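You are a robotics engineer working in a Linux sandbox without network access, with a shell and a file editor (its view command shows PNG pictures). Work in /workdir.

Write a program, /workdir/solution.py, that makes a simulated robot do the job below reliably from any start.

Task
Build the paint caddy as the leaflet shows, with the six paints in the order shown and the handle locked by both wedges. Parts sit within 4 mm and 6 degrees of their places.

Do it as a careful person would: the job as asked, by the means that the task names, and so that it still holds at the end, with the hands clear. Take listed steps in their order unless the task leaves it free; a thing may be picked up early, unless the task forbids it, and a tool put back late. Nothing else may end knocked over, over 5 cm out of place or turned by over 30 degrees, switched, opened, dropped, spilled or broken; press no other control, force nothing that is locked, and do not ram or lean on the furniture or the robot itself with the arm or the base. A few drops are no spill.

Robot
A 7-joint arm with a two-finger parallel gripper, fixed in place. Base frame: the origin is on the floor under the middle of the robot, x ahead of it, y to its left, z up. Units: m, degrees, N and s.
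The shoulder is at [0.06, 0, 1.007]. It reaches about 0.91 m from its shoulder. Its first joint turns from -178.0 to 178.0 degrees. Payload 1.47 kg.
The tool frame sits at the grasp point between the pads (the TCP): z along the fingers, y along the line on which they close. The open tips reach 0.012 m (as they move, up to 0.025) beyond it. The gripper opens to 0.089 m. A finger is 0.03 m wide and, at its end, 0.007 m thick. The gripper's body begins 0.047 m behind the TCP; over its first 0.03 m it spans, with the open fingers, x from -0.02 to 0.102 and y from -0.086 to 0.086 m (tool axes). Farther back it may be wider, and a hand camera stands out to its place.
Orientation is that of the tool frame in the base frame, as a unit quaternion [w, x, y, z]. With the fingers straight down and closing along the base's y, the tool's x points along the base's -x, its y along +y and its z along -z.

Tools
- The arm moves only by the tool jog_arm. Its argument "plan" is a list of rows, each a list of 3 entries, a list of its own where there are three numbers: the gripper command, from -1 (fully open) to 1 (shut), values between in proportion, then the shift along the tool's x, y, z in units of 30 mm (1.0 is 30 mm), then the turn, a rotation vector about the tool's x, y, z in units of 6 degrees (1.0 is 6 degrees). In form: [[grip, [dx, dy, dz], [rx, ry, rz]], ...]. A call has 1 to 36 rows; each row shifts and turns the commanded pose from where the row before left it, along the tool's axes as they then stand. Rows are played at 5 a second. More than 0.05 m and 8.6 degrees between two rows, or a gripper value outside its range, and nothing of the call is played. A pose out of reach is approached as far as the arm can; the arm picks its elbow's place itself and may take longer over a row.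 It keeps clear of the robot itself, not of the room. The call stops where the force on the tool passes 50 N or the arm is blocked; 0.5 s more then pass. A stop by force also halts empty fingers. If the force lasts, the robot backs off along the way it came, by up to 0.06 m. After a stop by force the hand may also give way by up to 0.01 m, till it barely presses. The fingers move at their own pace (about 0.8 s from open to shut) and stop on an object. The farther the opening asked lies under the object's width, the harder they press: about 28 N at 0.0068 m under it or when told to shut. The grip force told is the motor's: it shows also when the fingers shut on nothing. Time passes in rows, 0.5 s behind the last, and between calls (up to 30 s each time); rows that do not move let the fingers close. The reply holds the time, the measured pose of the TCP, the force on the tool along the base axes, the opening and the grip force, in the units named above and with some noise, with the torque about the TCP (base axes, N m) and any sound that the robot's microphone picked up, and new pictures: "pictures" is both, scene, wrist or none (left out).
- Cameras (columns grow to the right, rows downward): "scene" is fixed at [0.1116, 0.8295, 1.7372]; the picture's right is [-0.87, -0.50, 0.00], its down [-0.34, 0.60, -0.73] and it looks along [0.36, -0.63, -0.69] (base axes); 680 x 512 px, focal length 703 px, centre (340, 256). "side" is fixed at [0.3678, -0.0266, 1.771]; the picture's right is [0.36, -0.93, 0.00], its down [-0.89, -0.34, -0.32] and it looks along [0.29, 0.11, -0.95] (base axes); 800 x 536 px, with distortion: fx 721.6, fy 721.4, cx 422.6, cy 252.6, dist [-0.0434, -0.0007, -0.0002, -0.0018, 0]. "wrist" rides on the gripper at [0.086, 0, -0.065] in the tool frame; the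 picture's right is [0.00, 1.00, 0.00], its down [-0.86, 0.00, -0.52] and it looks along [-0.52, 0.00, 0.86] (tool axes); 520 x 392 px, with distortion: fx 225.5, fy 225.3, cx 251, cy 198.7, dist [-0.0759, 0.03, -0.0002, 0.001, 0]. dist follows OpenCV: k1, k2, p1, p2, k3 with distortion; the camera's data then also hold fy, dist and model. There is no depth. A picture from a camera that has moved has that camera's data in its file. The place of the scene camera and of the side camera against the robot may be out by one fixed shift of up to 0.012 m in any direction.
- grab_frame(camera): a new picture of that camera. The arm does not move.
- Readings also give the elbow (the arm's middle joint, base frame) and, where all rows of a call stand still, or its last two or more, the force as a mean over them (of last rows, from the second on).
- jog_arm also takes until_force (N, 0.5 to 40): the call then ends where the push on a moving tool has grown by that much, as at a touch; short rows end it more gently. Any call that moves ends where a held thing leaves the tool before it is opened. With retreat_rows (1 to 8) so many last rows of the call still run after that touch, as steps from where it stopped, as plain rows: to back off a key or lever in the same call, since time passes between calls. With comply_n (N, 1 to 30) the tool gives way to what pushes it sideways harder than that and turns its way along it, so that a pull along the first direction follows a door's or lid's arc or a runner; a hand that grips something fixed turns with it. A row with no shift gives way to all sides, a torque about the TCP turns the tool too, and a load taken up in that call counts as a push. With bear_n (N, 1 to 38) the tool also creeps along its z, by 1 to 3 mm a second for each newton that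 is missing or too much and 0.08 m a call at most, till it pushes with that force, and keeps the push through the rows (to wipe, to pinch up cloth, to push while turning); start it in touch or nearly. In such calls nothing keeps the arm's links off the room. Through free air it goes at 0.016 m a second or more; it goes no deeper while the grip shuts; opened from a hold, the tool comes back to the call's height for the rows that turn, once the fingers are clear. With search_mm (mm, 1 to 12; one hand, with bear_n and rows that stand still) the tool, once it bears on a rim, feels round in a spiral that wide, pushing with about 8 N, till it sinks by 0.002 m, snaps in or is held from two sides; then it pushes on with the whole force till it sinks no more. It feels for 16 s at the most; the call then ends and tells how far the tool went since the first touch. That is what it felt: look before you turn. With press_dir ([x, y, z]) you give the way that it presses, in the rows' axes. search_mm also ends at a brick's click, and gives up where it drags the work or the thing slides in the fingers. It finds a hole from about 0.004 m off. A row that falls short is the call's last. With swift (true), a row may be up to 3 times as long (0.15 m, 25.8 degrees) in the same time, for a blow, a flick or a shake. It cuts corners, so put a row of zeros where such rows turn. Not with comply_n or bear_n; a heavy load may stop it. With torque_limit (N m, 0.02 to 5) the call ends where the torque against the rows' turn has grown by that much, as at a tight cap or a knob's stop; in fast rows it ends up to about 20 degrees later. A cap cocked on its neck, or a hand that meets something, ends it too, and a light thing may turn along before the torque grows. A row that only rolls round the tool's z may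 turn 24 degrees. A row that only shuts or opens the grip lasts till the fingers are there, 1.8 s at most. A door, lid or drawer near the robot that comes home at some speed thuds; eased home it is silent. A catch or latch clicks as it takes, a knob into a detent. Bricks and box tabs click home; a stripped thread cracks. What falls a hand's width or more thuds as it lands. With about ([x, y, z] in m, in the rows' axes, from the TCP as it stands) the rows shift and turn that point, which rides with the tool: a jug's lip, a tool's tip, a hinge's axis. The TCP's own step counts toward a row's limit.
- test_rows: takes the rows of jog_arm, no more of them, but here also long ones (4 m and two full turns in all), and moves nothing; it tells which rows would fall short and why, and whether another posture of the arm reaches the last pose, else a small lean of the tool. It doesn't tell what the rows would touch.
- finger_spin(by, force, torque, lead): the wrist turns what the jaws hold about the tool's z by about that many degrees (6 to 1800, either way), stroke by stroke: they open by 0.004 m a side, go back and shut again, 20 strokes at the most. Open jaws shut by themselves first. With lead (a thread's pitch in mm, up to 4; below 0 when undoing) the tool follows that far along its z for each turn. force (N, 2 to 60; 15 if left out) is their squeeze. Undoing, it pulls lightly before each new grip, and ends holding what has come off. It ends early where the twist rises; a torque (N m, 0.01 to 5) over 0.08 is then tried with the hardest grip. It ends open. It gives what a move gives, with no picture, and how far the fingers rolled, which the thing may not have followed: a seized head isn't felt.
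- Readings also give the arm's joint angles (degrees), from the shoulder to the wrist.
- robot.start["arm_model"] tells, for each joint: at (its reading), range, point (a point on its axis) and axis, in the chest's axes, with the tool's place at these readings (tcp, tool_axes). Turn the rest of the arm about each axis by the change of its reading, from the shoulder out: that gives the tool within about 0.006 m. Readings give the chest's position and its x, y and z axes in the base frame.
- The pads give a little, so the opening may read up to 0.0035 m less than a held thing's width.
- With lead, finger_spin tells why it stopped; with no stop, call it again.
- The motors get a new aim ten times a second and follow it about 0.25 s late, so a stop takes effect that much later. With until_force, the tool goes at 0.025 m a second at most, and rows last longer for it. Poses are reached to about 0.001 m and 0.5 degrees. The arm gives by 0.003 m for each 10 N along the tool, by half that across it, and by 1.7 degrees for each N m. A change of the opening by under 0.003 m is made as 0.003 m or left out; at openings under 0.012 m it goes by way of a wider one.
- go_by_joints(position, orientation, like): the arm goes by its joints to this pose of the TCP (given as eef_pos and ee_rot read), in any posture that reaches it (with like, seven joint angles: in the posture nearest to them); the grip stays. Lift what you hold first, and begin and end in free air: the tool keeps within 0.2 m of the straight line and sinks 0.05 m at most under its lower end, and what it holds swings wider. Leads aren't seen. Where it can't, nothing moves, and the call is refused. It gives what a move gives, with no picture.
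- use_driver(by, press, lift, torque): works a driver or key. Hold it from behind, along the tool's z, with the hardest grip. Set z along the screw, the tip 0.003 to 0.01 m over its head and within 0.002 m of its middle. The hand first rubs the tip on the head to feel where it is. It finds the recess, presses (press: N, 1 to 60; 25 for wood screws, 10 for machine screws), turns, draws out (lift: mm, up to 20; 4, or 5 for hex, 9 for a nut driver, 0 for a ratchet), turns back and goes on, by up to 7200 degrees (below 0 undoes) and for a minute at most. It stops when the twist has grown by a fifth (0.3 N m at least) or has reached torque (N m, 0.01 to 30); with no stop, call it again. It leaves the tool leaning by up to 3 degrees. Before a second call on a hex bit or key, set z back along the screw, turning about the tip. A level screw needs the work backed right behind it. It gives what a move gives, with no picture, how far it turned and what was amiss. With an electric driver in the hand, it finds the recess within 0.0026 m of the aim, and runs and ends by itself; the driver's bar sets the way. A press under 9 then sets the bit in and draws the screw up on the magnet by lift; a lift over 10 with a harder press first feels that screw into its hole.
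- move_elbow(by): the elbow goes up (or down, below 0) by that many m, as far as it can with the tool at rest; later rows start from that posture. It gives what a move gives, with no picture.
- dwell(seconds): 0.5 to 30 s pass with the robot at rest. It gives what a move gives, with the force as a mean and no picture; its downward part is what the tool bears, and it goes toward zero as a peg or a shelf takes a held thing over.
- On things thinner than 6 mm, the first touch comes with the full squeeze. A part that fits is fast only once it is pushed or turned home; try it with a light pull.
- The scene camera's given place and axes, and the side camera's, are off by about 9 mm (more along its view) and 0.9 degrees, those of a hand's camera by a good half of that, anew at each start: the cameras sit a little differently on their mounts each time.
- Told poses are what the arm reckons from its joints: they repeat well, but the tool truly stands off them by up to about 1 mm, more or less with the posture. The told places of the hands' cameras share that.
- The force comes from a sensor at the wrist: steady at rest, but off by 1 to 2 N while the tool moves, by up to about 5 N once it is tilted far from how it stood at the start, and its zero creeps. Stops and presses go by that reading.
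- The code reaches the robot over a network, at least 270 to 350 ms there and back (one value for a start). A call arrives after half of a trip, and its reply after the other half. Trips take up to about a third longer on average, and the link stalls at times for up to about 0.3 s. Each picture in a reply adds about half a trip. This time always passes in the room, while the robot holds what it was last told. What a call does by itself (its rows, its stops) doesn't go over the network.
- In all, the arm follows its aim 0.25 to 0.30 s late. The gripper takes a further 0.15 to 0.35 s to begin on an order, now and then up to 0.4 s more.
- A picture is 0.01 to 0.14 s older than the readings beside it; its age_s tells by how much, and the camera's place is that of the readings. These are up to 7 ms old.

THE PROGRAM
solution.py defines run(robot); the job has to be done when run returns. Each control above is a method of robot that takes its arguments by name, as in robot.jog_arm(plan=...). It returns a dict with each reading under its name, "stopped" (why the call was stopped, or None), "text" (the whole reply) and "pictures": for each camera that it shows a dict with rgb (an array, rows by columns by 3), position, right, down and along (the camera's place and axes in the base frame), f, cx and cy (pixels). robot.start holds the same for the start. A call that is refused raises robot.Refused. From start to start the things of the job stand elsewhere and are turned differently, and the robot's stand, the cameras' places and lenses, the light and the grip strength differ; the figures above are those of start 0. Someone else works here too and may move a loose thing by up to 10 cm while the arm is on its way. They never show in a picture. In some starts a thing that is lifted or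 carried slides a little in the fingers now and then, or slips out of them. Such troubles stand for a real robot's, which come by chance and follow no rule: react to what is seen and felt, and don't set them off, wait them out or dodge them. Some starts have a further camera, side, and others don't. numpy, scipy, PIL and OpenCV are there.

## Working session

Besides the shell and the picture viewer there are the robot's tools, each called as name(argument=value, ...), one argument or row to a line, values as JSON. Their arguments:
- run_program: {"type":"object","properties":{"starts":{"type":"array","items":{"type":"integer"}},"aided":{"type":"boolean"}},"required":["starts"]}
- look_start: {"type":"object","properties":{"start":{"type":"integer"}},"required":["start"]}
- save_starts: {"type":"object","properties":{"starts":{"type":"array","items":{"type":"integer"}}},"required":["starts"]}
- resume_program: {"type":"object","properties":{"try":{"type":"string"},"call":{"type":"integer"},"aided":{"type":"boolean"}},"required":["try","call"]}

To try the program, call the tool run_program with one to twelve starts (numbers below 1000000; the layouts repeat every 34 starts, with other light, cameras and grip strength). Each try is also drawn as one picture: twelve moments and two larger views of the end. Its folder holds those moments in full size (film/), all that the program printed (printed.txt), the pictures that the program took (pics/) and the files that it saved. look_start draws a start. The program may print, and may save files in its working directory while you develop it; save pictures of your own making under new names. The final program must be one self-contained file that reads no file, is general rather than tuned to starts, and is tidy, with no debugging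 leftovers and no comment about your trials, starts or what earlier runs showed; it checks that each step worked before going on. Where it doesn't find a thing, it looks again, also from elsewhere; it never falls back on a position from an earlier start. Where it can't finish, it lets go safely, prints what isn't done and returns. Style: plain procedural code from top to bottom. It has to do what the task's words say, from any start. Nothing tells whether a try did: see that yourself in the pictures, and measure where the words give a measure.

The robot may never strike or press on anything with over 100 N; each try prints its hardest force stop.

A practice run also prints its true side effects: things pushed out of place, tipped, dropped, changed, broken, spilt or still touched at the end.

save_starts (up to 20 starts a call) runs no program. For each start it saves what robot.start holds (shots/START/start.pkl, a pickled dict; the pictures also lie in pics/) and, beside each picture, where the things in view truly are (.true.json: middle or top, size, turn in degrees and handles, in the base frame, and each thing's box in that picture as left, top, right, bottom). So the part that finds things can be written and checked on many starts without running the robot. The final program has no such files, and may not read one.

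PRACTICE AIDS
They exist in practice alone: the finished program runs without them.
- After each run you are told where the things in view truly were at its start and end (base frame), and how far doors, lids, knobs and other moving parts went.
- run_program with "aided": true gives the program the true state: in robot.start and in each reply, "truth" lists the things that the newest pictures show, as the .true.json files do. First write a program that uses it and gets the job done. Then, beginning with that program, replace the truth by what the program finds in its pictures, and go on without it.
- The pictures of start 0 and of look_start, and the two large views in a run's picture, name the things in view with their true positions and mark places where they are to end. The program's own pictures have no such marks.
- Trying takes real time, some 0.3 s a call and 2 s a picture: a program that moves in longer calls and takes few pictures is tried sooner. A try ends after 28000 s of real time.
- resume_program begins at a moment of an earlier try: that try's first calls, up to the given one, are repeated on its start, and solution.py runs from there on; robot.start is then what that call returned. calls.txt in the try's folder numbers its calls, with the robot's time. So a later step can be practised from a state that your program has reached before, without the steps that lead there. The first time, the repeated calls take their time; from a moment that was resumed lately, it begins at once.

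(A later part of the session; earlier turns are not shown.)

```bash
cd /workdir && cat src/f_build.py; cat dev.py mk.py
```

```text
# ---------------------------------------------------------------- putting the parts in

def seat_of(thing):
    """Where the part belongs: a paint under its hole, a wedge in its slot."""
    if thing.shape is PAINT:
        return standing(deck.pose @ thing.seat, thing.seat[2, 3])
    if thing.shape is WEDGE:
        x, y = between(base.pose, handle.pose @ pose(y=thing.seat[1, 3]))[:2]
        return base.pose @ pose(x, np.sign(y) * max(abs(y), (abs(y) + 98.7) / 2), thing.seat[2, 3])
    return base.pose @ thing.seat


def watch_caddy(view):
    """Measures the caddy in this view, and the board too if the caddy is not where it was."""
    if arm.held is not deck:    # which hides it
        refit([view])
    if max(support(thing, [view]) for thing in (board, deck if deck.done else base)) < 0.3:
        follow_board([view])
        refit([view])
        raise Trouble('the caddy is not where it was')
    if handle.done and not is_seated(handle):
        handle.done = False
        raise Trouble('the handle has slid in its windows')


def is_seated(thing):
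    """Whether the part sits in its place. If so, its frame is made to agree with the seat's."""
    seat = base.pose @ thing.seat
    place = min(equal_poses(thing, thing.pose), key=lambda same: apart(seat, same))
    off = between(seat, place)
    if norm(off[:3]) > 3.5 or norm(off[3:5 if thing.shape is PAINT else 6]) > 5:
        return False
    if thing is handle and abs(off[1]) > 1.7:    # a post would cover a slot
        return False
    thing.pose, thing.height = place, thing.seat[2, 3]
    return True


def confirm(thing):
    """Backs off from the part just let go and looks whether it sits in its place."""
    travel(within_reach(arm.aim @ pose(z=-35)), step=6)
    travel(within_reach(pose(z=35) @ arm.aim))
    view = look()
    refit([view])
    thing.pose = standing(thing.pose, thing.seat[2, 3])
    fit([thing], [view], (3, 3, 3, 1, 1, 2))
    sunk = abs(between(base.pose @ thing.seat, thing.pose)[2]) < 3.5
    thing.lost = not (is_seen(thing, [view], 0.5) and sunk and slant(thing.pose[:3, 2]) < 4)
    thing.height = thing.seat[2, 3]
    if not thing.lost:
        measure(thing, [view])


def put_in(thing):
    """Takes a side, the divider, the deck, a paint or a wedge and lowers it into its place."""
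    def seat(view):
        watch_caddy(view)
        return seat_of(thing)

    # The rim's height over the seat, a height at which the part is surely in, and the last push.
    mouth, inside, force = ((51, 42, 4) if thing.shape is PANEL else (114, 100, 4) if thing is deck
                            else (57, 47, 4) if thing.shape is PAINT else (36, 15, 8))
    take(thing, usual_grasp(thing, thing.pose))
    # The divider and the back side pass between the posts turned, which leaves room at their ends.
    turn = pose(rz=30 if thing.shape is PANEL and thing.seat[0, 3] >= 0 else 0)
    carry_low(thing, seat_of(thing) @ pose(z=mouth + 17) @ turn)
    view = look()
    if check_hold(thing, view)[1] > 5:
        raise Trouble('it has turned in the fingers')
    if not carry(thing, seat(view) @ pose(z=mouth + 9), step=6, force=4):
        carry(thing, pose(z=8) @ held_at(thing), force=15)
    place, rim = lower_into(thing, seat, mouth, inside)
    press_home(thing, place, (rim + place[:3, 3]) / 2 if thing.shape is PANEL else rim, force)
    let_go(thing, 15 if thing is deck else 10)
    confirm(thing)


def depth_in_window(place):
    """How far the middle of a handle in this pose is past the first window; None if it is not in."""
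    x, y, z = apply(inv(place), apply(in_window(0), HANDLE.middle)) - HANDLE.middle
    if np.hypot(x, z) > 5 or abs(y) > 112:
        return None
    return -y * np.sign(place[:3, 1] @ way_in()[:3, 1])


def sight_handle():
    """Measures the held handle and the caddy. Tells whether the handle still sits well in the hand."""
    view = look()
    slid, turned = check_hold(handle, view)
    watch_caddy(view)
    return slid < 7 and turned < 4


def slide_handle(*places):
    """Pushes the handle along in the windows, with a fresh look each time that it rubs."""
    for place in places:
        for _ in range(4):
            if carry(handle, place(), step=2, force=3):
                break
            sight_handle()
        else:
            raise Trouble('it jams in the windows')


def enter_first_window():
    """Brings the handle to the first window from outside, and its end into it."""
    carry_low(handle, in_window(-140))
    for dx, dz in TRIES[:, ::-1] * 1.2:
        if not sight_handle():
            raise Trouble('it has slid in the fingers')
        carry(handle, in_window(-126), step=4)
        sight_handle()
        shift = pose(dx, 0, dz)
        carry(handle, in_window(-122) @ shift, step=2)
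        if carry(handle, in_window(-113) @ shift, step=1, force=3):
            return shift
        carry(handle, in_window(-126), step=4, force=15)
    raise Trouble('it does not go into the first window')


def enter_second_window():
    """Slides the handle on until its end is in the second window. Gives its pitch and yaw."""
    for dx, dz in TRIES[:, ::-1] * 1.2:
        carry(handle, in_window(55), step=3, force=4)
        sight_handle()
        aim = np.degrees(np.array([dz, dx]) / 176)
        carry(handle, in_window(59, *aim), step=2)
        if carry(handle, in_window(68, *aim), step=1, force=3):
            return aim
    raise Trouble('it does not go into the second window')


def rest_handle(along):
    """Lets the handle go where it lies on the sills."""
    sight_handle()
    carry(handle, in_window(along) @ pose(z=-0.7), step=1.5)
    let_go(handle, 14)
    handle.height = handle.seat[2, 3]


def put_handle_in():
    """Pushes the handle into the first window until it balances, then takes it again inside."""
    along, shift = depth_in_window(handle.pose), pose()
    handle.pose = min(equal_poses(handle, handle.pose), key=lambda same: apart(in_window(0), same)
                      ) if along is not None else handle.pose
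    if along is None or along < -10:
        take(handle, usual_grasp(handle, handle.pose))
        if along is None:
            along, shift = -113, pose(*enter_first_window()[:3, 3] / 2)
        slide_handle(*(lambda depth=depth: in_window(depth) @ shift
                       for depth in range(-100, 1, 25) if depth > along))
        rest_handle(0)
        along = 0
    take(handle, grasp(hand(0, 25 - along if along < 70 else 0, 19, -90), 18, 36))
    aim = enter_second_window() if along < 70 else (0, 0)
    slide_handle(lambda: in_window(88, *aim))
    rest_handle(90.5)
    confirm(handle)


# ---------------------------------------------------------------- the job

def free_the_hand():
    """Puts the held thing down where it is safe."""
    thing = arm.held
    along = depth_in_window(held_at(thing)) if thing is handle else None
    if along is not None and along > -10:
        rest_handle(along if along > 70 else 0)
        return
    if along is not None:
        carry(handle, in_window(-140), step=4, force=15)
    put_down(thing)


def next_step(thing):
    """Does what the part needs next, as things now stand."""
    if arm.held:
        free_the_hand()
    elif thing.lost:
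        search(thing)
    elif is_seated(thing):
        thing.done = True
    elif thing is handle and depth_in_window(thing.pose) is not None:
        put_handle_in()
    else:
        place = None if thing.height is None else ready_pose(thing, thing.pose, relief(thing))
        if place is None:
            stand_up(thing)
        else:
            thing.pose = place
            put_handle_in() if thing is handle else put_in(thing)


def inspect():
    """Looks at the finished caddy from three sides. What has left its place is no longer done."""
    rise()
    views = [look_from(15, y, side, 20, 260) for y, side in ((-20, 90), (20, -90), (0, 0))]
    refit(views)
    for thing in STEPS:
        if sum(len(visible_edges(view, thing)) for view in views) > 60:
            fit([thing], views, (1, 1, 1, 0.5, 0.5, 1))
            thing.done = support(thing, views) > 0.4 and is_seated(thing)
            thing.lost = not thing.done


def build():
    """Works through the leaflet until all parts sit in their places, or one fails too often."""
    troubles = []
    for _ in range(150):
        thing = next((thing for thing in STEPS if not thing.done), None)
        try:
            if thing:
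                next_step(thing)
                continue
            inspect()
            if all(thing.done for thing in STEPS):
                return
        except Trouble as trouble:
            troubles.append(thing.name if thing else 'last look')
            print(f'{troubles[-1]}: {trouble}')
            if troubles.count(troubles[-1]) >= 8:
                return


def withdraw():
    """Puts down what is still held and takes the hand clear."""
    if arm.held:
        try:
            free_the_hand()
        except Trouble:
            if arm.held:
                move(pose(z=-250) @ arm.aim, step=3, until_force=3)
                let_go(arm.held, 14)
    if board.pose is not None:
        rise()


def begin(robot):
    arm.robot = robot
    arm.shoulder = 1000 * np.add(robot.start['chest position'], robot.start['arm_model']['point'][1])
    note(robot.start)
    arm.aim = arm.tool


def run(robot):
    begin(robot)
    for stage in (lambda: (survey(), build()), withdraw):
        try:
            stage()
        except (Trouble, robot.Refused) as trouble:
            print('Stopped:', trouble)
    left = [thing.name for thing in STEPS if not thing.done]
    print('Not done: ' + ', '.join(left) if left else 'The caddy is built.')

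# ======== development wrapper
import pickle, time, traceback, sys
np.set_printoptions(precision=2, suppress=True, linewidth=200)
LOG = []; DV = dict(calls=0, last=None, truth={}, t=0, notes=[], quiet=0); OUT = open('log.txt', 'w')
def _rel(T):
    o = base.pose if base.pose is not None else np.eye(4)
    return between(o, T)
_print = print
def _say(*a): _print('#%d t%.0f' % (DV['calls'], DV['t']), *a, file=OUT, flush=True)
def print(*a): _say('NOTE', *a); DV['notes'].append('#%d ' % DV['calls'] + ' '.join(map(str, a)))
class Spy:
    def __init__(s, r): s.r = r; s.start = r.start; s.Refused = r.Refused
    def __getattr__(s, n):
        f = getattr(s.r, n)
        def g(**k):
            DV['calls'] += 1
            try: r = f(**k)
            except s.Refused as e: DV['calls'] -= 0; _say('  REFUSED', n, str(e)[:200]); raise
            DV['last'] = r; DV['t'] = r.get('time', DV['t'])
            if 'thud' in r['text']: _say('  SOUND thud')
            if r.get('stopped') and 'as was asked' not in r['stopped']: _say('  STOPPED', r['stopped'], r['joint angles'])
            return r
        return g
def _mid(t): return apply(held_at(t), t.shape.middle)
def _snap():
    return dict(arm={k: v for k, v in vars(arm).items() if k not in ('robot', 'held')}, held=arm.held and arm.held.name,
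                things={t.name: {k: v for k, v in vars(t).items() if k not in ('shape', 'views')} for t in THINGS})
_look, _move, _fit, _inspect, _set_gap, _run, _check_hold, _spot, _settle, _next, _take, _put_at, _carry_low = look, move, fit, inspect, set_gap, run, check_hold, spot, settle, next_step, take, put_at, carry_low
def look():
    v = _look(); v.call = DV['calls']
    truth = DV['last'].get('truth', [])
    LOG.append(dict(call=v.call, tool=v.tool, gap=v.gap, dist=v.dist, focal=v.focal, centre=v.centre, before=pickle.dumps(_snap()), truth=truth))
    if len(LOG) > 1: LOG[-2].setdefault('after', LOG[-1]['before'])
    held = arm.held
    for t in truth:
        c = 1000 * np.array(t['centre']); old = DV['truth'].setdefault(t['name'], [])
        new = not any(norm(c - o) < 2.5 and abs(t['tilt'] - k) < 2 for o, k in old)
        if held and norm(c - _mid(held)) < 25 and held.name.split()[-1] in t['name']:
            _say('   HELD truth-est', v.tool[:3, :3].T @ (c - _mid(held)), 'yaw', t['yaw'], 'tilt', t['tilt'], 'est', _rel(held_at(held))[3:])
        elif new and len(LOG) > 10 and base.pose is not None: _say('   truth', t['name'], apply(inv(base.pose), c), t['yaw'], t['tilt'])
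        if new: old.append((c, t['tilt']))
    return v
def move(*g, **k):
    if LOG: LOG[-1].setdefault('after', pickle.dumps(_snap()))
    ok = _move(*g, **k); r = DV['last']
    if 'until_force' in k or not ok:
        _say('  move', 'ok  ' if ok else 'STOP', _rel(held_at(arm.held) if arm.held else arm.tool @ pose(rx=180)), 'err', between(arm.aim, arm.tool), 'F', r['ft_force'], r['wrist_torque'])
    return ok
def fit(things, views, *a, **k):
    old = [(t.pose, t.hold) for t in things]
    _fit(things, views, *a, **k)
    if not DV['quiet'] and len(things) == 1 and base.pose is not None:
        for t, (p, h) in zip(things, old):
            _say('  fit', t.name, between(p, t.pose), 'sup %.2f' % support(t, views), _rel(t.pose) if t is not base else 'board %.2f' % support(board, views))
def check_hold(t, v):
    h = t.hold; DV['quiet'] += 1
    try: r = _check_hold(t, v)
    finally: DV['quiet'] -= 1
    _say('  hold', between(PADS, t.hold @ inv(h) @ PADS), 'sup %.2f' % support(t, [v]), 'slid %.1f turned %.1f' % r, 'SLID' if r[0] > 3 or r[1] > 2.5 else ''); return r
def spot(t, views, x, y):
    DV['quiet'] += 1; t0 = time.time()
    pickle.dump(dict(name=t.name, calls=[v.call for v in views], x=x, y=y, snap=pickle.dumps(_snap())), open('spot_%d.pkl' % DV['calls'], 'wb'))
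    try: r = _spot(t, views, x, y)
    finally: DV['quiet'] -= 1
    _say('  SPOT', t.name, r, '%.0fs' % (time.time() - t0), 'sup %.2f' % support(t, views) if r else ''); return r
def settle(t):
    _settle(t); _say('  SETTLED mid', apply(inv(base.pose) @ t.pose, t.shape.middle), 'rot', _rel(t.pose)[3:], 'slant %.0f' % slant(t.pose[:3, 2]), 'height', t.height)
def take(t, w):
    _say('  TAKE', t.name, 'tool', between(np.eye(4), w.tool), 'w', w.width, w.opening, 'slack', between(np.eye(4), w.slack)[4].round(), 'att', attitude(t.pose @ w.slack @ w.tool)); _take(t, w)
def put_at(t, p):
    _say('  PUT', t.name, _rel(p), 'att', attitude(p @ inv(t.hold))); _put_at(t, p)
def carry_low(t, goal):
    todo = INJECT.get(t.name) or INJECT.get(t.name.split()[-1]); DV.setdefault('n', {}); n = DV['n'][t.name] = DV['n'].get(t.name, 0) + 1
    t0 = time.time(); places = low_way(t, goal, 26 if t.shape is PAINT else 19) if todo or ROUTES else None
    if places: _say('  ROUTE %.0fs' % (time.time() - t0), len(places), ' '.join(str(_rel(p)[[0, 1, 2, 5]].round().astype(int)) for p in places[::max(1, len(places) // 8)] + places[-1:]))
    if todo and n == 1 and RND.random() < todo[0]:
        k = int(RND.uniform(*todo[1:3]) * (len(places) - 3)) + 1
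        carry(t, *places[:k]); held, arm.held = arm.held, None; arm.grip = 1 - (arm.width + 5) / 44.4
        kick = pose(0, 0, todo[3] * RND.random(), *RND.normal(size=3) * todo[4]) if len(todo) > 3 else pose()
        if len(todo) > 3: arm.grip = 1.0; carry(t, pose(z=kick[2, 3]) @ places[k]); carry(t, pose(z=kick[2, 3]) @ places[k] @ about(t.shape.middle, *between(pose(), kick)[3:])); arm.grip = 1 - (arm.width + 12) / 44.4; places[k:] = [held_at(t)] * 3
        _say('  INJECT', _rel(held_at(t))); carry(t, *places[k:k + 3]); t.lost = True; leave(t); raise Trouble('injected drop')
    _carry_low(t, goal)
def set_gap(g):
    _set_gap(g)
    if g == 0: _say('  shut', round(arm.gap, 1), DV['last']['grip_force'], DV['last']['ft_force'])
def next_step(t):
    if DV.get('cur') is not t: _say('=====', t.name); DV['cur'] = t; DV['parts'] = DV.get('parts', 0) + 1
    if RESUME and DV['parts'] > RESUME[2] or len(DV['notes']) > MAXN: raise KeyboardInterrupt
    pickle.dump(_snap(), open('state_%d.pkl' % DV['calls'], 'wb')); _say('--- step'); _next(t)
def inspect():
    _say('===== inspect'); _inspect()
def run(robot):
    global RND
    RND = np.random.default_rng(int(np.asarray(robot.start['pictures']['wrist']['rgb']).sum()) if 'wrist' in robot.start.get('pictures', {}) else 0)
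    robot = Spy(robot)
    try:
        if RESUME is None: _run(robot)
        else:
            begin(robot); DV['calls'] = RESUME[0]; s = pickle.loads(RESUME[1]); vars(arm).update(s['arm'])
            for t in THINGS:
                vars(t).update({k: v for k, v in s['things'][t.name].items() if k not in ('seat', 'rack')})
                if t.name == s['held']: arm.held = t
                elif t.height is None and not t.done: t.lost = True
            LOG.extend([{}] * 10)
            build(); withdraw()
    except KeyboardInterrupt: pass
    except Exception: traceback.print_exc(file=OUT); _print(traceback.format_exc()[-700:])
    _say('end', [t.name for t in STEPS if not t.done]); _print('; '.join(DV['notes'])[-500:]); _print('left:', [t.name for t in STEPS if not t.done]); pickle.dump([l for l in LOG if 'call' in l], open('log.pkl', 'wb'))
import sys,glob,os
src=''.join(open(f).read() for f in sorted(glob.glob('src/*.py')))
if len(sys.argv)>1 and sys.argv[1]=='final': open('solution.py','w').write(src); sys.exit()
res='None'
if len(sys.argv)>2: res=repr((int(sys.argv[2]),open(f'runs/{sys.argv[1]}/state_{sys.argv[2]}.pkl','rb').read(),int(sys.argv[3]) if len(sys.argv)>3 else 99))
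open('solution.py','w').write(src+open('dev.py').read()+'RESUME='+res+'\nINJECT='+os.environ.get('INJ','{}')+'\nMAXN='+os.environ.get('MAXN','6')+'\nROUTES='+os.environ.get('ROUTES','0')+'\n')
```

```bash
cd /workdir && ls; ls runs | tail -30; cat ed.py dv.py dv2.py crop.py lg.sh st.py; ls runs/022* | head -30; df -h . | tail -1
```

```text
body.py
c1.py
cal1.py
cal2.py
crop.py
dev.py
dev_v1.py
dv.py
dv2.py
ed.py
fx.py
kin.py
leaf.py
lg.sh
lib0.py
meas.py
mk.py
mont.py
off.py
ortho.py
pics
r1.py
r2.py
r3.py
runs
shots
solution.py
src
src_v1
src_v2a
st.py
start0
t1.py
t2.py
t3.py
t4.py
t5.py
t6.py
t7.py
t8.py
t_hold.py
tr.py
016_start13
016_start15
016_start16
016_start18
016_start5
016_start6
016_start7
016_start8
016_start9
017_start1
018_start1
019_start0
019_start2
020_start0
021_start0
021_start2
021_start21
021_start4
022_start11
022_start13
022_start16
022_start18
022_start19
022_start20
022_start22
022_start23
022_start24
022_start31
022_start7
022_start9
def sub(f,a,b,n=1):
    f='src/'+f if not f.startswith('dev') else f
    s=open(f).read()
    assert s.count(a)>=1,(f,a)
    assert n==0 or s.count(a)==n,(f,a,s.count(a))
    open(f,'w').write(s.replace(a,b))
def block(f,start,end,new):
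    f='src/'+f if not f.startswith('dev') else f
    s=open(f).read(); i=s.index(start); j=s.index(end,i) if end else len(s)
    open(f,'w').write(s[:i]+new+s[j:])
import pickle,sys,glob,time
exec(''.join(open(f).read() for f in sorted(glob.glob('src/*.py'))))
np.set_printoptions(precision=2,suppress=True,linewidth=170)
def restore(b):
    s=pickle.loads(b)
    if 'arm' in s: vars(arm).update(s['arm'])
    else: arm.lens=s['lens']; arm.aim=arm.tool=s['aim']; arm.shoulder=np.array([60,0,1007.]); arm.gap=30
    arm.held=None
    for t in THINGS:
        vars(t).update({k:v for k,v in s['things'][t.name].items() if k not in('seat','rack')})
        if t.hold is not None: arm.held=t
class Run:
    def __init__(s,r):
        s.r='runs/'+r; s.log=pickle.load(open(s.r+'/log.pkl','rb')); s.f=sorted(glob.glob(s.r+'/pics/*wrist.png'),key=lambda f:int(f.split('/')[-1].split('_')[0]))
        s.f=s.f[-len(s.log):]; s.calls=[l['call'] for l in s.log]
    def view(s,c,when='after'):
        i=s.calls.index(c); l=s.log[i]; rgb=cv2.imread(s.f[i])[:,:,::-1]
        v=SimpleNamespace(rgb=rgb,image=cv2.GaussianBlur(rgb.astype(np.float32),(0,0),0.6),name=s.r[5:]+' #%d'%c,truth=l.get('truth',[]),**{k:l[k] for k in('tool','gap','dist','focal','centre')})
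        if when: restore(l.get(when,l['before']))
        return v
def draw(v,things=None,s=2):
    im=cv2.resize(np.ascontiguousarray(v.rgb),None,fx=s,fy=s,interpolation=cv2.INTER_CUBIC)
    for t in THINGS if things is None else things:
        if t.pose is None or t.lost: continue
        e=visible_edges(v,t)
        for u in pixels(v,apply(inv(camera(v))@pose_in(v,t),e[:,:3])): cv2.circle(im,tuple(np.round(((u+.5)*s-.5)*16).astype(int)),12,(0,0,255) if t.hold is None else (0,255,0),-1,cv2.LINE_AA,4)
    cv2.putText(im,v.name,(4,14),0,0.5,(255,0,0))
    return im
def tile(ims,cols,out='pics/a.png'):
    h=max(i.shape[0] for i in ims);w=max(i.shape[1] for i in ims)
    W=np.zeros((h*((len(ims)+cols-1)//cols),w*cols,3),np.uint8)
    for i,m in enumerate(ims): W[h*(i//cols):h*(i//cols)+m.shape[0],w*(i%cols):w*(i%cols)+m.shape[1]]=m
    cv2.imwrite(out,W[:,:,::-1])
import sys
from dv import *
s=float(sys.argv[1]); ims=[]
for a in sys.argv[3:]:
    r,c=a.split(':'); R=Run(r); c=min(R.calls,key=lambda k:abs(k-int(c.rstrip('n'))))
    ims.append(draw(R.view(c),things=[] if a.endswith('n') else None,s=s))
tile(ims,int(sys.argv[2]))
from dv import *
import sys
# crop.py name scale half cols run:call ...
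name,s,h,cols=sys.argv[1],float(sys.argv[2]),int(sys.argv[3]),int(sys.argv[4]); ims=[]; RR={}
for a in sys.argv[5:]:
    r,c=a.split(':'); R=RR.get(r) or RR.setdefault(r,Run(r)); c=min(R.calls,key=lambda k:abs(k-int(c.rstrip('n'))))
    v=R.view(c); t=[t for t in THINGS if t.name.startswith(name)][0]; t.lost=False
    u=pixels(v,apply(inv(camera(v))@pose_in(v,t),t.shape.middle)); im=draw(v,things=[] if a.endswith('n') else [t],s=s)
    im=cv2.copyMakeBorder(im,h,h,h,h,0); x,y=np.clip((u*s).astype(int),0,np.array(im.shape[1::-1])-2*h); im=im[y:y+2*h,x:x+2*h].copy(); cv2.putText(im,v.name,(4,14),0,0.5,(255,0,0)); ims.append(im)
tile(ims,cols)
#!/bin/bash
# lg.sh run from to [filter]
awk -v a=$2 -v b=$3 '{n=substr($1,2)+0; if(n>=a && n<=b) print}' runs/$1/log.txt | sed -E 's/ +/ /g; s/\[ /[/g; s/ \]/]/g' | grep -v "${4:-zzzz}" | cut -c1-175
import sys,re,glob
for r in sorted(glob.glob('runs/'+sys.argv[1]+'*')):
    print('==',r); cur='';prev=0;stops=0;out=[]
    for l in open(r+'/log.txt'):
        l=re.sub(r' +',' ',l.strip())
        if '=====' in l:
            if stops>2: out.append(f'{cur} stops {stops}')
            cur=l.split('===== ')[1];prev=0;stops=0
        elif 'HELD truth' in l:
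            d=[float(x) for x in l[l.index('[')+1:l.index(']')].split()]
            if max(map(abs,d))>2.4: out.append(f'{cur} {l[:70]}')
        elif 'move STOP' in l: stops+=1
        elif any(k in l for k in('SLID','FAILED','SOUND','STOPPED','Stopped','Error','left:','NOTE')): out.append(cur+': '+l[:200])
    print('\n'.join('   '+o for o in out))
runs/022_start11:
calls.txt
film
film.png
log.pkl
log.txt
pics
printed.txt
solution.py
state_121.pkl
state_147.pkl
state_171.pkl
state_195.pkl
state_21.pkl
state_220.pkl
state_244.pkl
state_268.pkl
state_320.pkl
state_342.pkl
state_366.pkl
state_43.pkl
state_68.pkl
state_97.pkl

runs/022_start13:
calls.txt
film
film.png
log.pkl
log.txt
/dev/vda        252G  3.0G   79G   4% /
```

```bash
cd /workdir && grep -n "=====" runs/022_start31/log.txt; ./lg.sh 022_start31 255 330 "fit base\|fit deck" | head -120
```

```text
9:#21 t53 ===== front side
35:#43 t114 ===== back side
61:#68 t182 ===== divider
87:#93 t253 ===== deck
111:#117 t322 ===== green paint
140:#143 t401 ===== blue paint
187:#192 t516 ===== purple paint
216:#216 t577 ===== red paint
245:#241 t646 ===== orange paint
274:#265 t705 ===== yellow paint
303:#289 t763 ===== handle
402:#371 t929 ===== left wedge
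419:#383 t967 ===== handle
473:#429 t1063 ===== left wedge
#255 t684 HELD truth-est [-0.19 0.07 -0.61] yaw -104.0 tilt 0 est [-0.03 -0.16 0.11]
#255 t684 hold [-0.05 -0.25 -0. 0.08 0. 0.] sup 0.72 slid 0.3 turned 0.1 
#256 t686 move ok [-23.47 0.41 74.45 0.09 -0. 0.12] err [-0.15 -0.71 0.7 0.08 0. -0.13] F [0.1, 0.7, -0.4] [-0.14, 0.01, 0.02]
#257 t687 HELD truth-est [-0.34 0.55 0.29] yaw -103.0 tilt 0 est [0.04 -0.15 0.13]
#257 t687 hold [-0.09 -0.05 -0. 0.01 0. 0.] sup 0.78 slid 0.3 turned 0.1 
#258 t689 move ok [-24.47 -1.17 68.84 -0.01 0.34 0.05] err [-0.34 0.6 0.1 -0.01 -0.34 -0.07] F [0.1, 0.3, -0.3] [-0.08, 0.01, 0.01]
#259 t692 move ok [-24.17 -1.08 55.54 -0.13 0.34 0.05] err [-0.03 0.3 0.4 -0.13 -0.34 -0.07] F [0.3, 0.6, -0.4] [-0.14, 0.05, 0.02]
#260 t696 move ok [-24.27 -0.67 12.74 -0.01 0.34 0.05] err [-0.13 0.1 0.2 -0.01 -0.34 -0.07] F [0.1, 0.3, -0.3] [-0.08, 0.0, 0.02]
#261 t698 move STOP [-24.47 -0.78 8.94 -0.13 0.34 0.05] err [-0.33 -0. 0.03 -0.13 -0.34 -0.07] F [0.0, 0.1, 0.6] [-0.06, 0.0, 0.01]
#265 t705 truth sealed orange paint [-24.64 -1.1 59.45] -103.0 0
#265 t705 fit orange paint [0.57 -0.21 0.04 -0.13 -0.08 0.] sup 0.98 [-24.12 -0.88 9.12 -0.13 -0.08 0.02]
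#265 t705 fit orange paint [-0.15 0.2 0.01 -0. -0. -0.] sup 0.98 [-24.27 -0.68 9.08 -0. -0. 0.02]
#265 t705 --- step
#265 t705 ===== yellow paint
#265 t705 --- step
#265 t705 TAKE yellow paint tool [0. 0. 104. 127.28 127.28 0.] w 25.5 46 slack 0.0 att [-0. 0. 89.98]
#271 t716 fit yellow paint [0.04 0.18 -0.04 -0. 0. -0.] sup 0.93 [-82.92 -254.49 0.04 -0. -0. -0.46]
#271 t716 fit yellow paint [0.04 -0.55 -0.04 -0. 0. -0.] sup 0.93 [-82.92 -254.51 0.04 -0. -0. -0.46]
#273 t721 move ok [-82.22 -254.56 103.46 0.13 -0. 89.4] err [-0.07 0.69 0.57 0.08 0.09 0.14] F [0.0, 0.8, -0.1] [-0.15, 0.01, 0.02]
#274 t722 fit yellow paint [-0.25 0.1 0.08 -0. 0. -0.] sup 0.88 [-83.17 -254.38 0.16 -0. -0. -0.46]
#274 t722 fit yellow paint [-0.25 -0.6 0.08 -0. 0. -0.] sup 0.88 [-83.17 -254.39 0.15 -0. -0. -0.46]
#276 t725 shut 25.7 27.9 [0.1, 0.6, 0.1]
#278 t741 move ok [-25.78 -54.27 91.47 -0.08 0.16 0.05] err [0.48 -1.89 0.34 0.16 -0.08 -0.03] F [0.0, 0.4, -1.2] [-0.1, 0.0, 0.01]
#279 t742 HELD truth-est [-0.91 0.5 -0.91] yaw -69.0 tilt 0 est [-0.07 0.11 0.08]
#279 t742 hold [-0.02 -0.11 0. 0.01 -0. -0.] sup 0.79 slid 0.1 turned 0.0 
#280 t744 move ok [-24. -53.35 75.3 0.08 -0.31 0.03] err [0.41 -1.37 -0.3 -0.31 0.08 0.01] F [0.0, 1.0, -1.0] [-0.18, 0.0, 0.01]
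#281 t745 HELD truth-est [0.07 0.72 -0.4] yaw -69.0 tilt 1 est [0.08 -0.32 0.04]
#281 t745 hold [0.04 0.07 -0. -0.06 0. 0.] sup 0.83 slid 0.0 turned 0.0 
#282 t747 move ok [-23.83 -53.63 68.6 -0.08 0.11 0.1] err [0.47 -0.21 0.4 0.11 -0.08 -0.09] F [0.0, 0.8, -0.7] [-0.17, 0.0, 0.01]
#283 t750 move ok [-24.03 -53.72 56.1 -0.08 0.11 0.1] err [0.38 -0.41 -0.1 0.11 -0.08 -0.09] F [0.1, 0.8, -0.7] [-0.16, 0.03, 0.02]
#284 t754 move ok [-23.93 -54.02 12.5 -0.08 0.11 0.1] err [0.08 -0.31 0.5 0.11 -0.08 -0.09] F [0.2, 0.6, -1.3] [-0.14, 0.04, 0.01]
#285 t757 move STOP [-23.58 -53.68 9.1 -0. 0.03 0.1] err [0.28 -0.11 0.04 0.03 -0. -0.09] F [0.5, 0.8, 0.0] [-0.14, 0.05, 0.02]
#289 t763 truth sealed yellow paint [-22.97 -54.07 59.5] -69.0 0
#289 t763 fit yellow paint [0.29 -0.47 0.29 -0.01 -0.13 -0.] sup 1.00 [-22.85 -54.15 9.24 -0.01 -0.13 0.13]
#289 t763 fit yellow paint [-0.23 -0.15 0. -0. -0. 0.] sup 1.00 [-23.08 -54.3 8.95 -0. 0. 0.13]
#289 t763 --- step
#289 t763 ===== handle
#289 t763 --- step
#289 t763 TAKE handle tool [0. -25. 18. 127.28 -127.28 -0.] w 18 36 slack 0.0 att [-0. -0. -90.04]
#295 t775 fit handle [0.19 -0.24 0.32 0. 0. -0.] sup 0.94 [-140.18 0.36 10.27 0. 0. -0.4]
#295 t775 fit handle [0.19 0.53 0.29 0. 0. -0.] sup 0.92 [-140.18 0.43 10.24 0. 0. -0.4]
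#297 t781 move ok [-140.24 -24.73 28.45 0.26 0.26 -90.52] err [0.09 -0.11 -0.18 0. -0.33 0.12] F [0.0, 0.7, 0.2] [-0.13, 0.0, 0.02]
#298 t782 fit handle [-0.19 -0.17 0.32 -0. 0. 0.05] sup 0.83 [-140.37 0.19 10.27 -0. 0. -0.35]
#298 t782 fit handle [-0.19 -0.17 0.32 -0. 0. 0.05] sup 0.83 [-140.37 0.19 10.27 -0. 0. -0.35]
#300 t785 shut 18.2 28.1 [-0.3, 0.6, 0.2]
#302 t806 move ok [0.43 -228.91 150.96 -0. -0. -0.04] err [-1.59 -0.42 0.05 0. 0. 0.04] F [0.4, 0.6, -0.3] [-0.15, 0.06, 0.01]
#303 t807 HELD truth-est [0.1 -0.11 -0.62] yaw -90.0 tilt 0 est [-0.08 -0.03 -0.09]
#303 t807 hold [-0.07 -0.08 -0. -0. -0. -0.12] sup 0.78 slid 0.1 turned 0.1 
#304 t810 move ok [0.69 -215.92 150.51 0. 0. 0.08] err [-0.58 -0.72 0.49 -0. -0. -0.08] F [-0.1, 0.4, -0.2] [-0.11, 0.0, 0.02]
#305 t810 HELD truth-est [-0.03 0.41 -0.01] yaw -90.0 tilt 0 est [-0.06 -0.02 0.04]
#305 t810 hold [-0.01 0.02 -0. -0. -0. -0.01] sup 0.79 slid 0.1 turned 0.1 
#306 t813 move ok [0.27 -211.92 151.01 0. 0. 0.07] err [-0.58 -0.3 -0.01 -0. -0. -0.07] F [0.1, 0.4, -0.4] [-0.1, 0.02, 0.01]
#307 t815 move ok [0.52 -203.44 150.28 -0.08 0.24 0.15] err [-0.08 -0.66 0.69 -0.25 0.08 -0.15] F [-0.2, 0.0, -1.5] [-0.25, -0.03, 0.01]
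#308 t818 move ok [0.31 -189.94 150.38 -0.08 0.24 0.15] err [-0.58 -0.45 0.59 -0.25 0.08 -0.15] F [0.6, -0.2, -2.1] [-0.27, 0.06, 0.0]
#309 t821 move ok [0.11 -165.29 150.61 -0.24 0.25 0.07] err [-0.28 -0.22 0.29 -0.25 0.24 -0.07] F [0.4, 0.0, -2.2] [-0.31, 0.04, 0.0]
#310 t824 move STOP [0.74 -148.72 150.72 0. 0.16 0.07] err [0.05 -0.83 0.28 -0.16 -0. -0.07] F [-0.3, 1.1, -1.8] [-0.2, 0.04, 0.04]
#311 t825 HELD truth-est [-0.13 -0.07 -0.64] yaw -90.0 tilt 0 est [-0.15 0.16 0.07]
#311 t825 hold [0.01 -0.02 -0. -0. -0. 0.01] sup 0.73 slid 0.1 turned 0.1 
#312 t828 move ok [-0.57 -141.74 151. -0.24 0.25 0.04] err [1.16 0.48 -0.11 -0.25 0.24 -0.04] F [0.2, -0.6, -2.7] [-0.27, 0.02, 0.0]
#313 t832 move ok [-0.07 -116.61 151.04 -0.16 0.17 0.04] err [1.06 -0. -0.11 -0.17 0.16 -0.04] F [0.2, -0.8, -3.1] [-0.23, 0.0, 0.0]
#314 t835 move ok [-0.4 -91.96 150.91 0. 0.17 0.04] err [1.46 0.33 0.08 -0.17 -0. -0.04] F [0.9, -0.6, -3.1] [-0.21, 0.08, 0.01]
#315 t836 HELD truth-est [-0.62 -0.33 -0.59] yaw -90.0 tilt 0 est [-0.03 0.14 0.02]
#315 t836 hold [-0.09 -0.05 -0. -0. 0. 0.06] sup 0.75 slid 0.2 turned 0.1 
#316 t838 move ok [0.74 -90.87 151.01 0.08 0.09 -0.09] err [0.39 -0.73 -0.68 -0.09 -0.08 0.09] F [-0.4, 0.2, -1.6] [-0.17, -0.01, 0.02]
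#317 t840 TAKE handle tool [0. 25. 19. 127.28 -127.28 -0.] w 18 36 slack 0.0 att [0.08 0.09 -89.61]
#323 t848 fit handle [-0.03 0.98 0.09 -0. 0. -0.06] sup 0.92 [0.72 -89.89 150.04 0. 0. -0.15]
#323 t848 fit handle [-0.03 0.98 0.09 -0. 0. -0.06] sup 0.92 [0.72 -89.89 150.04 0. 0. -0.15]
#325 t853 move ok [0.62 -64.77 168.35 0.13 0.13 -90.32] err [-0.12 0.17 0.68 0. -0.17 0.17] F [0.3, 0.1, -0.4] [-0.05, 0.05, 0.01]
#326 t854 fit handle [-0.1 -0.25 0.25 -0. 0. 0.08] sup 0.98 [0.61 -90.13 150.2 0. 0. -0.07]
#326 t854 fit handle [-0.1 0.5 0.24 -0. 0. 0.07] sup 0.98 [0.61 -90.08 150.19 0. 0. -0.08]
#328 t858 shut 18.2 28.2 [0.2, 0.2, -0.4]
#329 t862 move ok [0.84 -35.03 150.51 0. -0. -0.32] err [-0.47 -0.98 0.5 0. -0. 0.32] F [0.0, 0.3, -0.2] [-0.09, 0.04, -0.01]
#330 t863 HELD truth-est [0.21 0.37 -0.] yaw -90.0 tilt 0 est [-0.11 -0.03 -0.33]
#330 t863 hold [-0.17 -0.1 -0. -0. -0. -0.1] sup 0.90 slid 0.2 turned 0.1 
```

```bash
cd /workdir && ./lg.sh 022_start31 330 440 "fit base\|fit deck" | head -120
```

```text
#330 t863 HELD truth-est [0.21 0.37 -0.] yaw -90.0 tilt 0 est [-0.11 -0.03 -0.33]
#330 t863 hold [-0.17 -0.1 -0. -0. -0. -0.1] sup 0.90 slid 0.2 turned 0.1 
#331 t865 move ok [0.62 -31.18 151.49 0. 0. -0.09] err [-0.32 -0.66 -0.49 -0. -0. 0.09] F [0.2, 0.1, -0.1] [-0.05, 0.04, 0.0]
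#332 t868 move ok [0.08 -21.78 150.79 0. 0. -0.09] err [-0.72 -0.11 0.21 -0. -0. 0.09] F [0.3, 0.0, -0.3] [-0.03, 0.06, 0.01]
#333 t871 move ok [0.49 -2.28 151.1 0. 0. -0.09] err [-0.22 -0.53 -0.09 -0. -0. 0.09] F [-0.2, 0.1, -0.1] [-0.05, 0.02, 0.04]
#334 t872 HELD truth-est [0.78 0.14 -0.4] yaw -90.0 tilt 0 est [-0.11 -0. -0.05]
#334 t872 hold [-0. -0.13 -0. -0. 0. 0.12] sup 0.82 slid 0.3 turned 0.0 
#335 t874 move ok [0.33 0.16 150.26 0.08 0.09 0.09] err [-0.14 -0.32 0. -0.09 -0.08 -0.09] F [-0.1, 0.3, -0.1] [-0.11, -0.01, 0.02]
#339 t880 truth caddy handle [0.51 0.13 156.45] -89.0 0
#339 t880 fit handle [-0.22 -1.9 2.21 -0.24 0.02 0.16] sup 0.92 [0.3 -2.35 152.12 -0.24 0.02 0.25]
#339 t880 fit handle [-0.03 -2.3 0.1 -0. 0. -0.08] sup 0.90 [0.28 -4.64 150.01 0. 0. 0.16]
#339 t880 --- step
#339 t880 TAKE handle tool [0. 0. 19. 127.28 -127.28 -0.] w 18 36 slack 0.0 att [-0. 0. -89.45]
#343 t885 fit handle [0.23 -0. 0.09 0. 0. 0.07] sup 0.71 [0.51 -4.65 150. 0. 0. 0.23]
#343 t885 fit handle [0.16 0.72 0.08 0. 0. 0.04] sup 0.77 [0.46 -1.13 149.99 0. 0. 0.2]
#345 t890 move ok [0.47 -4.88 168.62 0.13 0.13 -89.89] err [0.23 0.04 0.39 0. -0.17 0.13] F [0.2, 0.5, -0.1] [-0.11, 0.04, 0.0]
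#346 t891 fit handle [-0.09 0.01 0.22 -0. 0. 0.02] sup 0.86 [0.42 -4.64 150.13 0. 0. 0.25]
#346 t891 fit handle [-0.14 0.28 0.18 0. 0. 0.02] sup 0.91 [0.4 0.53 150.08 0. 0. 0.25]
#348 t894 shut 18.2 27.7 [0.1, 0.5, -0.1]
#349 t895 move ok [-0.12 -2.53 150.23 0. -0. 0.1] err [0.03 0.12 0.77 0. -0. -0.1] F [0.6, 0.1, -0.2] [-0.13, 0.06, -0.03]
#350 t896 HELD truth-est [-3.99 0.17 -0.18] yaw -90.0 tilt 0 est [-0.13 -0.02 0.11]
#350 t896 hold [-0. -0.09 -0. -0.01 0. -0.04] sup 0.76 slid 0.1 turned 0.0 
#351 t899 move ok [0.07 -0.03 150.13 -0.16 0. -0.] err [-0.02 -0.07 0.17 -0. 0.16 0.] F [1.5, -0.1, -0.1] [-0.09, 0.05, -0.09]
#355 t905 truth caddy handle [-0.19 4.38 156.52] -90.0 0
#355 t905 fit handle [-0.21 -2.86 1.48 -0.18 0.02 -0.06] sup 0.74 [-0.14 -3.88 151.4 -0.18 0.02 -0.05]
#355 t905 fit handle [-0.07 -0.2 0.1 0. 0. 0.] sup 0.72 [-0.21 -4.08 150.02 0. 0. -0.04]
#355 t905 --- step
#355 t905 TAKE handle tool [0. 0. 19. 127.28 -127.28 -0.] w 18 36 slack 0.0 att [-0. 0. -89.69]
#359 t910 fit handle [0.16 0.26 0.11 -0. 0. 0.03] sup 0.76 [-0.05 -3.82 150.02 0. 0. -0.02]
#359 t910 fit handle [0.04 -0.85 0.12 0. 0. 0.05] sup 0.82 [-0.11 2.76 150.03 0. 0. 0.]
#361 t915 move ok [-0.04 -3.81 168.72 0.13 0.13 -90.03] err [-0.01 -0.01 0.3 0. -0.17 0.01] F [0.0, 0.5, 0.0] [-0.12, 0.01, 0.01]
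#362 t916 fit handle [0.08 0.53 0.26 -0. 0. 0.03] sup 0.86 [0.03 -3.29 150.17 0. 0. 0.01]
#362 t916 fit handle [0.04 0.07 0.29 -0. 0. 0.02] sup 0.95 [0.04 3.25 150.2 0. 0. -0.]
#364 t919 shut 18.2 28.3 [0.5, 0.3, -0.2]
#365 t920 move ok [-0.21 -2.42 150.47 -0.08 -0.08 -0.03] err [-0.1 0.23 0.53 0.08 0.08 0.03] F [0.7, -0.2, -0.4] [-0.08, -0.04, 0.02]
#366 t921 HELD truth-est [-6.71 -0.03 0.06] yaw -90.0 tilt 0 est [-0.12 -0.07 -0.]
#366 t921 hold [-0.04 -0.1 -0. -0. 0. -0.01] sup 0.80 slid 0.1 turned 0.0 
#367 t923 move ok [0.12 0.15 150.26 -0. 0. 0.02] err [-0.15 -0.12 0.04 -0. 0. -0.02] F [0.2, 0.5, 0.0] [-0.12, 0.05, 0.01]
#371 t929 fit handle [0.01 -0.85 0.41 -0.62 0.03 0.07] sup 0.69 [0.29 -1.4 150.38 -0.62 0.03 0.09]
#371 t929 fit handle [-0.02 0.04 -0.03 -0. 0. -0.03] sup 0.68 [0.28 -1.36 149.94 0. 0. 0.06]
#371 t929 --- step
#371 t929 ===== left wedge
#371 t929 --- step
#371 t929 TAKE left wedge tool [0. 0. 64.5 180. 0. 0.] w 6 24 slack 0.0 att [0. 0. -0.19]
#375 t938 truth lanyard peg [-58.34 716.94 23.53] -90.0 0
#375 t938 fit left wedge [0.75 -0.54 -0.03 -0. -0. -0.32] sup 0.76 [-133. 290.04 1.94 0. -0. -0.83]
#375 t938 fit left wedge [0.77 0.13 -0.02 -0. -0. -2.1] sup 0.83 [-132.98 290.03 1.95 0. -0. -0.61]
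#377 t943 move ok [-133.21 289.14 65.9 0. -0. -0.66] err [-0.2 0.9 0.54 0. 0. -0.17] F [0.2, 0.5, -0.2] [-0.13, 0.05, 0.01]
#378 t944 fit left wedge [0.77 0.3 0.05 0. 0. -0.03] sup 0.80 [-132.23 290.32 2.02 0. 0. -0.85]
#378 t944 fit left wedge [0.11 0.25 0.06 0. 0. -1.77] sup 0.78 [-132.2 290.29 2.04 0. 0. -0.59]
#380 t947 shut 5.9 26.7 [0.1, 0.1, -0.8]
#382 t966 move ok [1.71 98.71 190.21 0.12 -0. 0.03] err [1.54 -0.26 0.79 0.12 0. -0.03] F [0.0, -0.1, -0.5] [-0.04, 0.01, 0.01]
#383 t967 HELD truth-est [-1.07 0.41 -1.27] yaw -90.0 tilt 0 est [0.04 0.02 0.06]
#383 t967 hold [-0.05 0.41 -0. -0.05 -0. 0.] sup 0.57 slid 0.4 turned 0.0 
#383 t967 fit handle [-0.29 -0.41 -0.06 0. -0. 0.09] sup 0.81 [-0.01 -1.78 149.89 0. -0. 0.15]
#383 t967 NOTE left wedge: the handle has slid in its windows
#383 t967 ===== handle
#383 t967 --- step
#383 t967 PUT left wedge [-133.69 290.04 1.95 0. -0. -0.36] att [0.04 -0. -0.02]
#385 t986 move ok [-133.51 289.95 44.6 -0.04 0. -0.46] err [0.18 0.03 0.35 -0.04 -0. 0.1] F [0.1, 0.6, -0.4] [-0.13, 0.03, 0.02]
#386 t987 HELD truth-est [-0.82 -0.81 -0.77] yaw -90.0 tilt 0 est [-0.02 0.02 -0.46]
#386 t987 hold [-0.1 0.16 -0. -0.01 -0. 0.] sup 0.58 slid 0.6 turned 0.1 
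#386 t987 fit work board [-0.11 -0.26 -0.01 -0. 0. -0.05] sup 0.97 [-45.63 -0.78 -0.06 -0. -0. -0.41]
#387 t989 move ok [-134.14 289.97 28.81 -0.06 0. -0.41] err [-0.45 0.01 0.14 -0.06 -0. 0.05] F [0.2, 0.1, -0.3] [-0.05, 0.05, 0.02]
#388 t992 move STOP [-133.74 290.27 24.81 -0.06 0. -0.41] err [-0.05 -0.3 0.02 -0.06 -0. 0.05] F [0.2, -0.1, 0.0] [-0.05, 0.07, 0.02]
#389 t993 move ok [-134.24 289.97 33.51 -0.06 0. -0.41] err [-0.55 0.01 0.44 -0.06 -0. 0.05] F [0.6, -0.2, -0.7] [-0.01, 0.11, 0.01]
#390 t994 HELD truth-est [-0.63 -0.98 -0.87] yaw -90.0 tilt 0 est [-0.05 0.01 -0.41]
#390 t994 hold [-0.13 -0.03 -0. 0.01 -0. 0.] sup 0.52 slid 0.6 turned 0.1 
#390 t994 fit work board [-0.11 0.09 0.02 0. 0. 0.02] sup 0.92 [-45.62 -0.43 -0.04 0. 0. -0.34]
#391 t996 move ok [-133.95 290.18 29.09 0.06 0. -0.43] err [-0.26 -0.07 -0.14 0.06 -0. 0.07] F [0.1, 0.0, -0.4] [-0.04, 0.03, 0.01]
#392 t1001 move ok [-133.55 290.25 13.49 -0.05 0. -0.43] err [0.14 -0.27 -0.54 -0.05 -0. 0.07] F [0.3, 0.2, -0.5] [-0.08, 0.07, 0.02]
#393 t1004 move STOP [-133.65 289.95 1.69 -0.05 0. -0.43] err [0.04 0.03 0.01 -0.05 -0. 0.07] F [0.7, 0.0, 0.4] [-0.05, 0.11, 0.02]
#395 t1008 --- step
#395 t1008 TAKE handle tool [0. 0. 19. 127.28 -127.28 -0.] w 18 36 slack 0.0 att [-0. 0. -89.54]
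#401 t1018 fit handle [0.77 -0.06 -0.05 -0. 0. -0.13] sup 0.70 [0.76 -1.84 149.9 -0. -0. 0.02]
#401 t1018 fit handle [0.03 -0.71 0.02 -0. 0. -0.17] sup 0.83 [0.76 5.21 149.96 -0. -0. -0.02]
#403 t1023 move ok [0.96 -2.02 168.95 -0.12 0.13 -89.82] err [0.18 -0.21 -0.05 -0.16 -0. -0.15] F [0.1, 0.1, -0.2] [-0.06, 0.03, 0.02]
#404 t1024 fit handle [-0.18 0.58 0.25 0. 0. 0.03] sup 0.84 [0.58 -1.26 150.2 0. -0. 0.05]
#404 t1024 fit handle [-0.15 0.1 0.29 -0. 0. 0.02] sup 0.92 [0.6 -3.14 150.24 -0. -0. 0.04]
#406 t1027 shut 18.2 27.1 [-0.4, 0.2, -0.2]
#407 t1028 move ok [0.01 -2.85 151. -0. 0.16 0.09] err [0.35 -0.06 -0. -0.16 0. -0.09] F [0.5, 0.3, -0.3] [-0.06, 0.05, -0.02]
#408 t1029 HELD truth-est [-7.05 0.14 -0.25] yaw -90.0 tilt 0 est [-0.04 0.06 0.09]
#408 t1029 hold [-0.29 -0.01 -0. -0. 0. -0.15] sup 0.83 slid 0.3 turned 0.1 
#409 t1031 move ok [-0.04 0.29 150.06 -0. 0.16 -0.18] err [-0.29 -0.01 0.24 -0.16 0. 0.18] F [-0.1, 0.0, -0.3] [-0.07, 0.07, 0.06]
#413 t1037 fit handle [0.24 -2.36 0.82 -0.47 0.02 -0.18] sup 0.78 [0.22 -2.64 150.82 -0.47 0.02 -0.35]
#413 t1037 fit handle [-0.05 -0.02 0.02 -0. 0. 0.02] sup 0.79 [0.16 -2.66 150.02 0. -0. -0.34]
#413 t1037 --- step
#413 t1037 TAKE handle tool [0. 0. 19. 127.28 -127.28 -0.] w 18 36 slack 0.0 att [-0. 0. -90.02]
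#417 t1044 fit handle [-0.19 0.17 0.08 -0. 0. 0.02] sup 0.73 [-0.03 -2.49 150.07 0. -0. -0.32]
#417 t1044 fit handle [-0.19 0.17 0.08 -0. 0. 0.02] sup 0.73 [-0.03 -2.49 150.07 0. -0. -0.32]
#419 t1049 move ok [-0.38 -2.53 168.2 0.13 0. -90.32] err [0.03 0.35 0.88 0.08 -0.09 0.] F [0.2, 0.1, 0.0] [-0.04, 0.06, 0.03]
#420 t1050 fit handle [-0.09 0.05 0.31 -0. 0. 0.06] sup 0.92 [-0.12 -2.44 150.31 0. -0. -0.26]
#420 t1050 fit handle [-0.09 0.05 0.31 -0. 0. 0.06] sup 0.92 [-0.12 -2.44 150.31 0. -0. -0.26]
#422 t1053 shut 17.5 27.3 [0.2, 0.2, 0.0]
#423 t1054 move ok [-0.26 -2.44 150.31 -0. -0.08 -0.32] err [-0.06 0.28 0.69 0.08 0. 0.32] F [0.2, 0.1, -0.1] [-0.04, 0.06, 0.02]
#424 t1056 HELD truth-est [-8.23 -0.67 -0.18] yaw -90.0 tilt 0 est [-0.05 -0.12 -0.33]
#424 t1056 hold [0.01 -0.13 -0. -0.01 0. -0.09] sup 0.83 slid 0.1 turned 0.1 
#425 t1057 move ok [0.3 0. 150.51 -0.08 0.33 0.18] err [-0.03 -0.41 -0.21 -0.33 0.08 -0.18] F [0.7, 0.2, 0.1] [0.0, 0.1, 0.0]
#429 t1063 truth caddy handle [-0.07 7.95 156.49] -90.0 0
#429 t1063 fit handle [-0.18 0.08 0.49 -0.43 0.02 -0.06] sup 0.73 [0.03 -1.42 150.42 -0.43 0.02 0.13]
#429 t1063 fit handle [-0.02 0. -0.07 -0. 0. -0.03] sup 0.73 [0.01 -1.42 149.86 0. 0. 0.1]
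#429 t1063 --- step
#429 t1063 ===== left wedge
#429 t1063 --- step
#429 t1063 TAKE left wedge tool [0. 0. 64.5 180. 0. 0.] w 6 24 slack 0.0 att [-0. 0. -0.05]
#433 t1071 fit left wedge [0.12 0.17 -0.02 0. -0. 0.11] sup 0.59 [-133.26 290.44 1.91 0. 0. -0.33]
#433 t1071 fit left wedge [1.53 -0.5 -0.03 0. -0. 1.68] sup 0.63 [-133.27 290.41 1.91 0. 0. -0.75]
#435 t1076 move ok [-133.14 290.66 65.65 -0.11 -0. -0.16] err [0.12 -0.22 0.76 -0.11 0. -0.17] F [0.7, 0.0, 0.2] [-0.03, 0.13, 0.02]
#436 t1078 fit left wedge [0.32 0.75 0.01 0. -0. -0.06] sup 0.83 [-132.94 291.18 1.94 0. 0. -0.39]
#436 t1078 fit left wedge [0.32 0.03 0.01 0. -0. -1.97] sup 0.83 [-132.94 291.18 1.94 0. 0. -0.29]
#438 t1080 shut 5.9 27.5 [0.7, -0.4, 0.1]
#440 t1100 move ok [-0.28 98.22 189.03 -0.11 0.11 -0.16] err [0.02 -0.05 1.97 -0.11 -0.11 0.16] F [0.3, 0.4, 0.0] [-0.1, 0.07, 0.01]
```

```bash
cd /workdir && python dv2.py 1.5 2 022_start31:339 022_start31:346 022_start31:343n 022_start31:383
```

```text
(no output)
```

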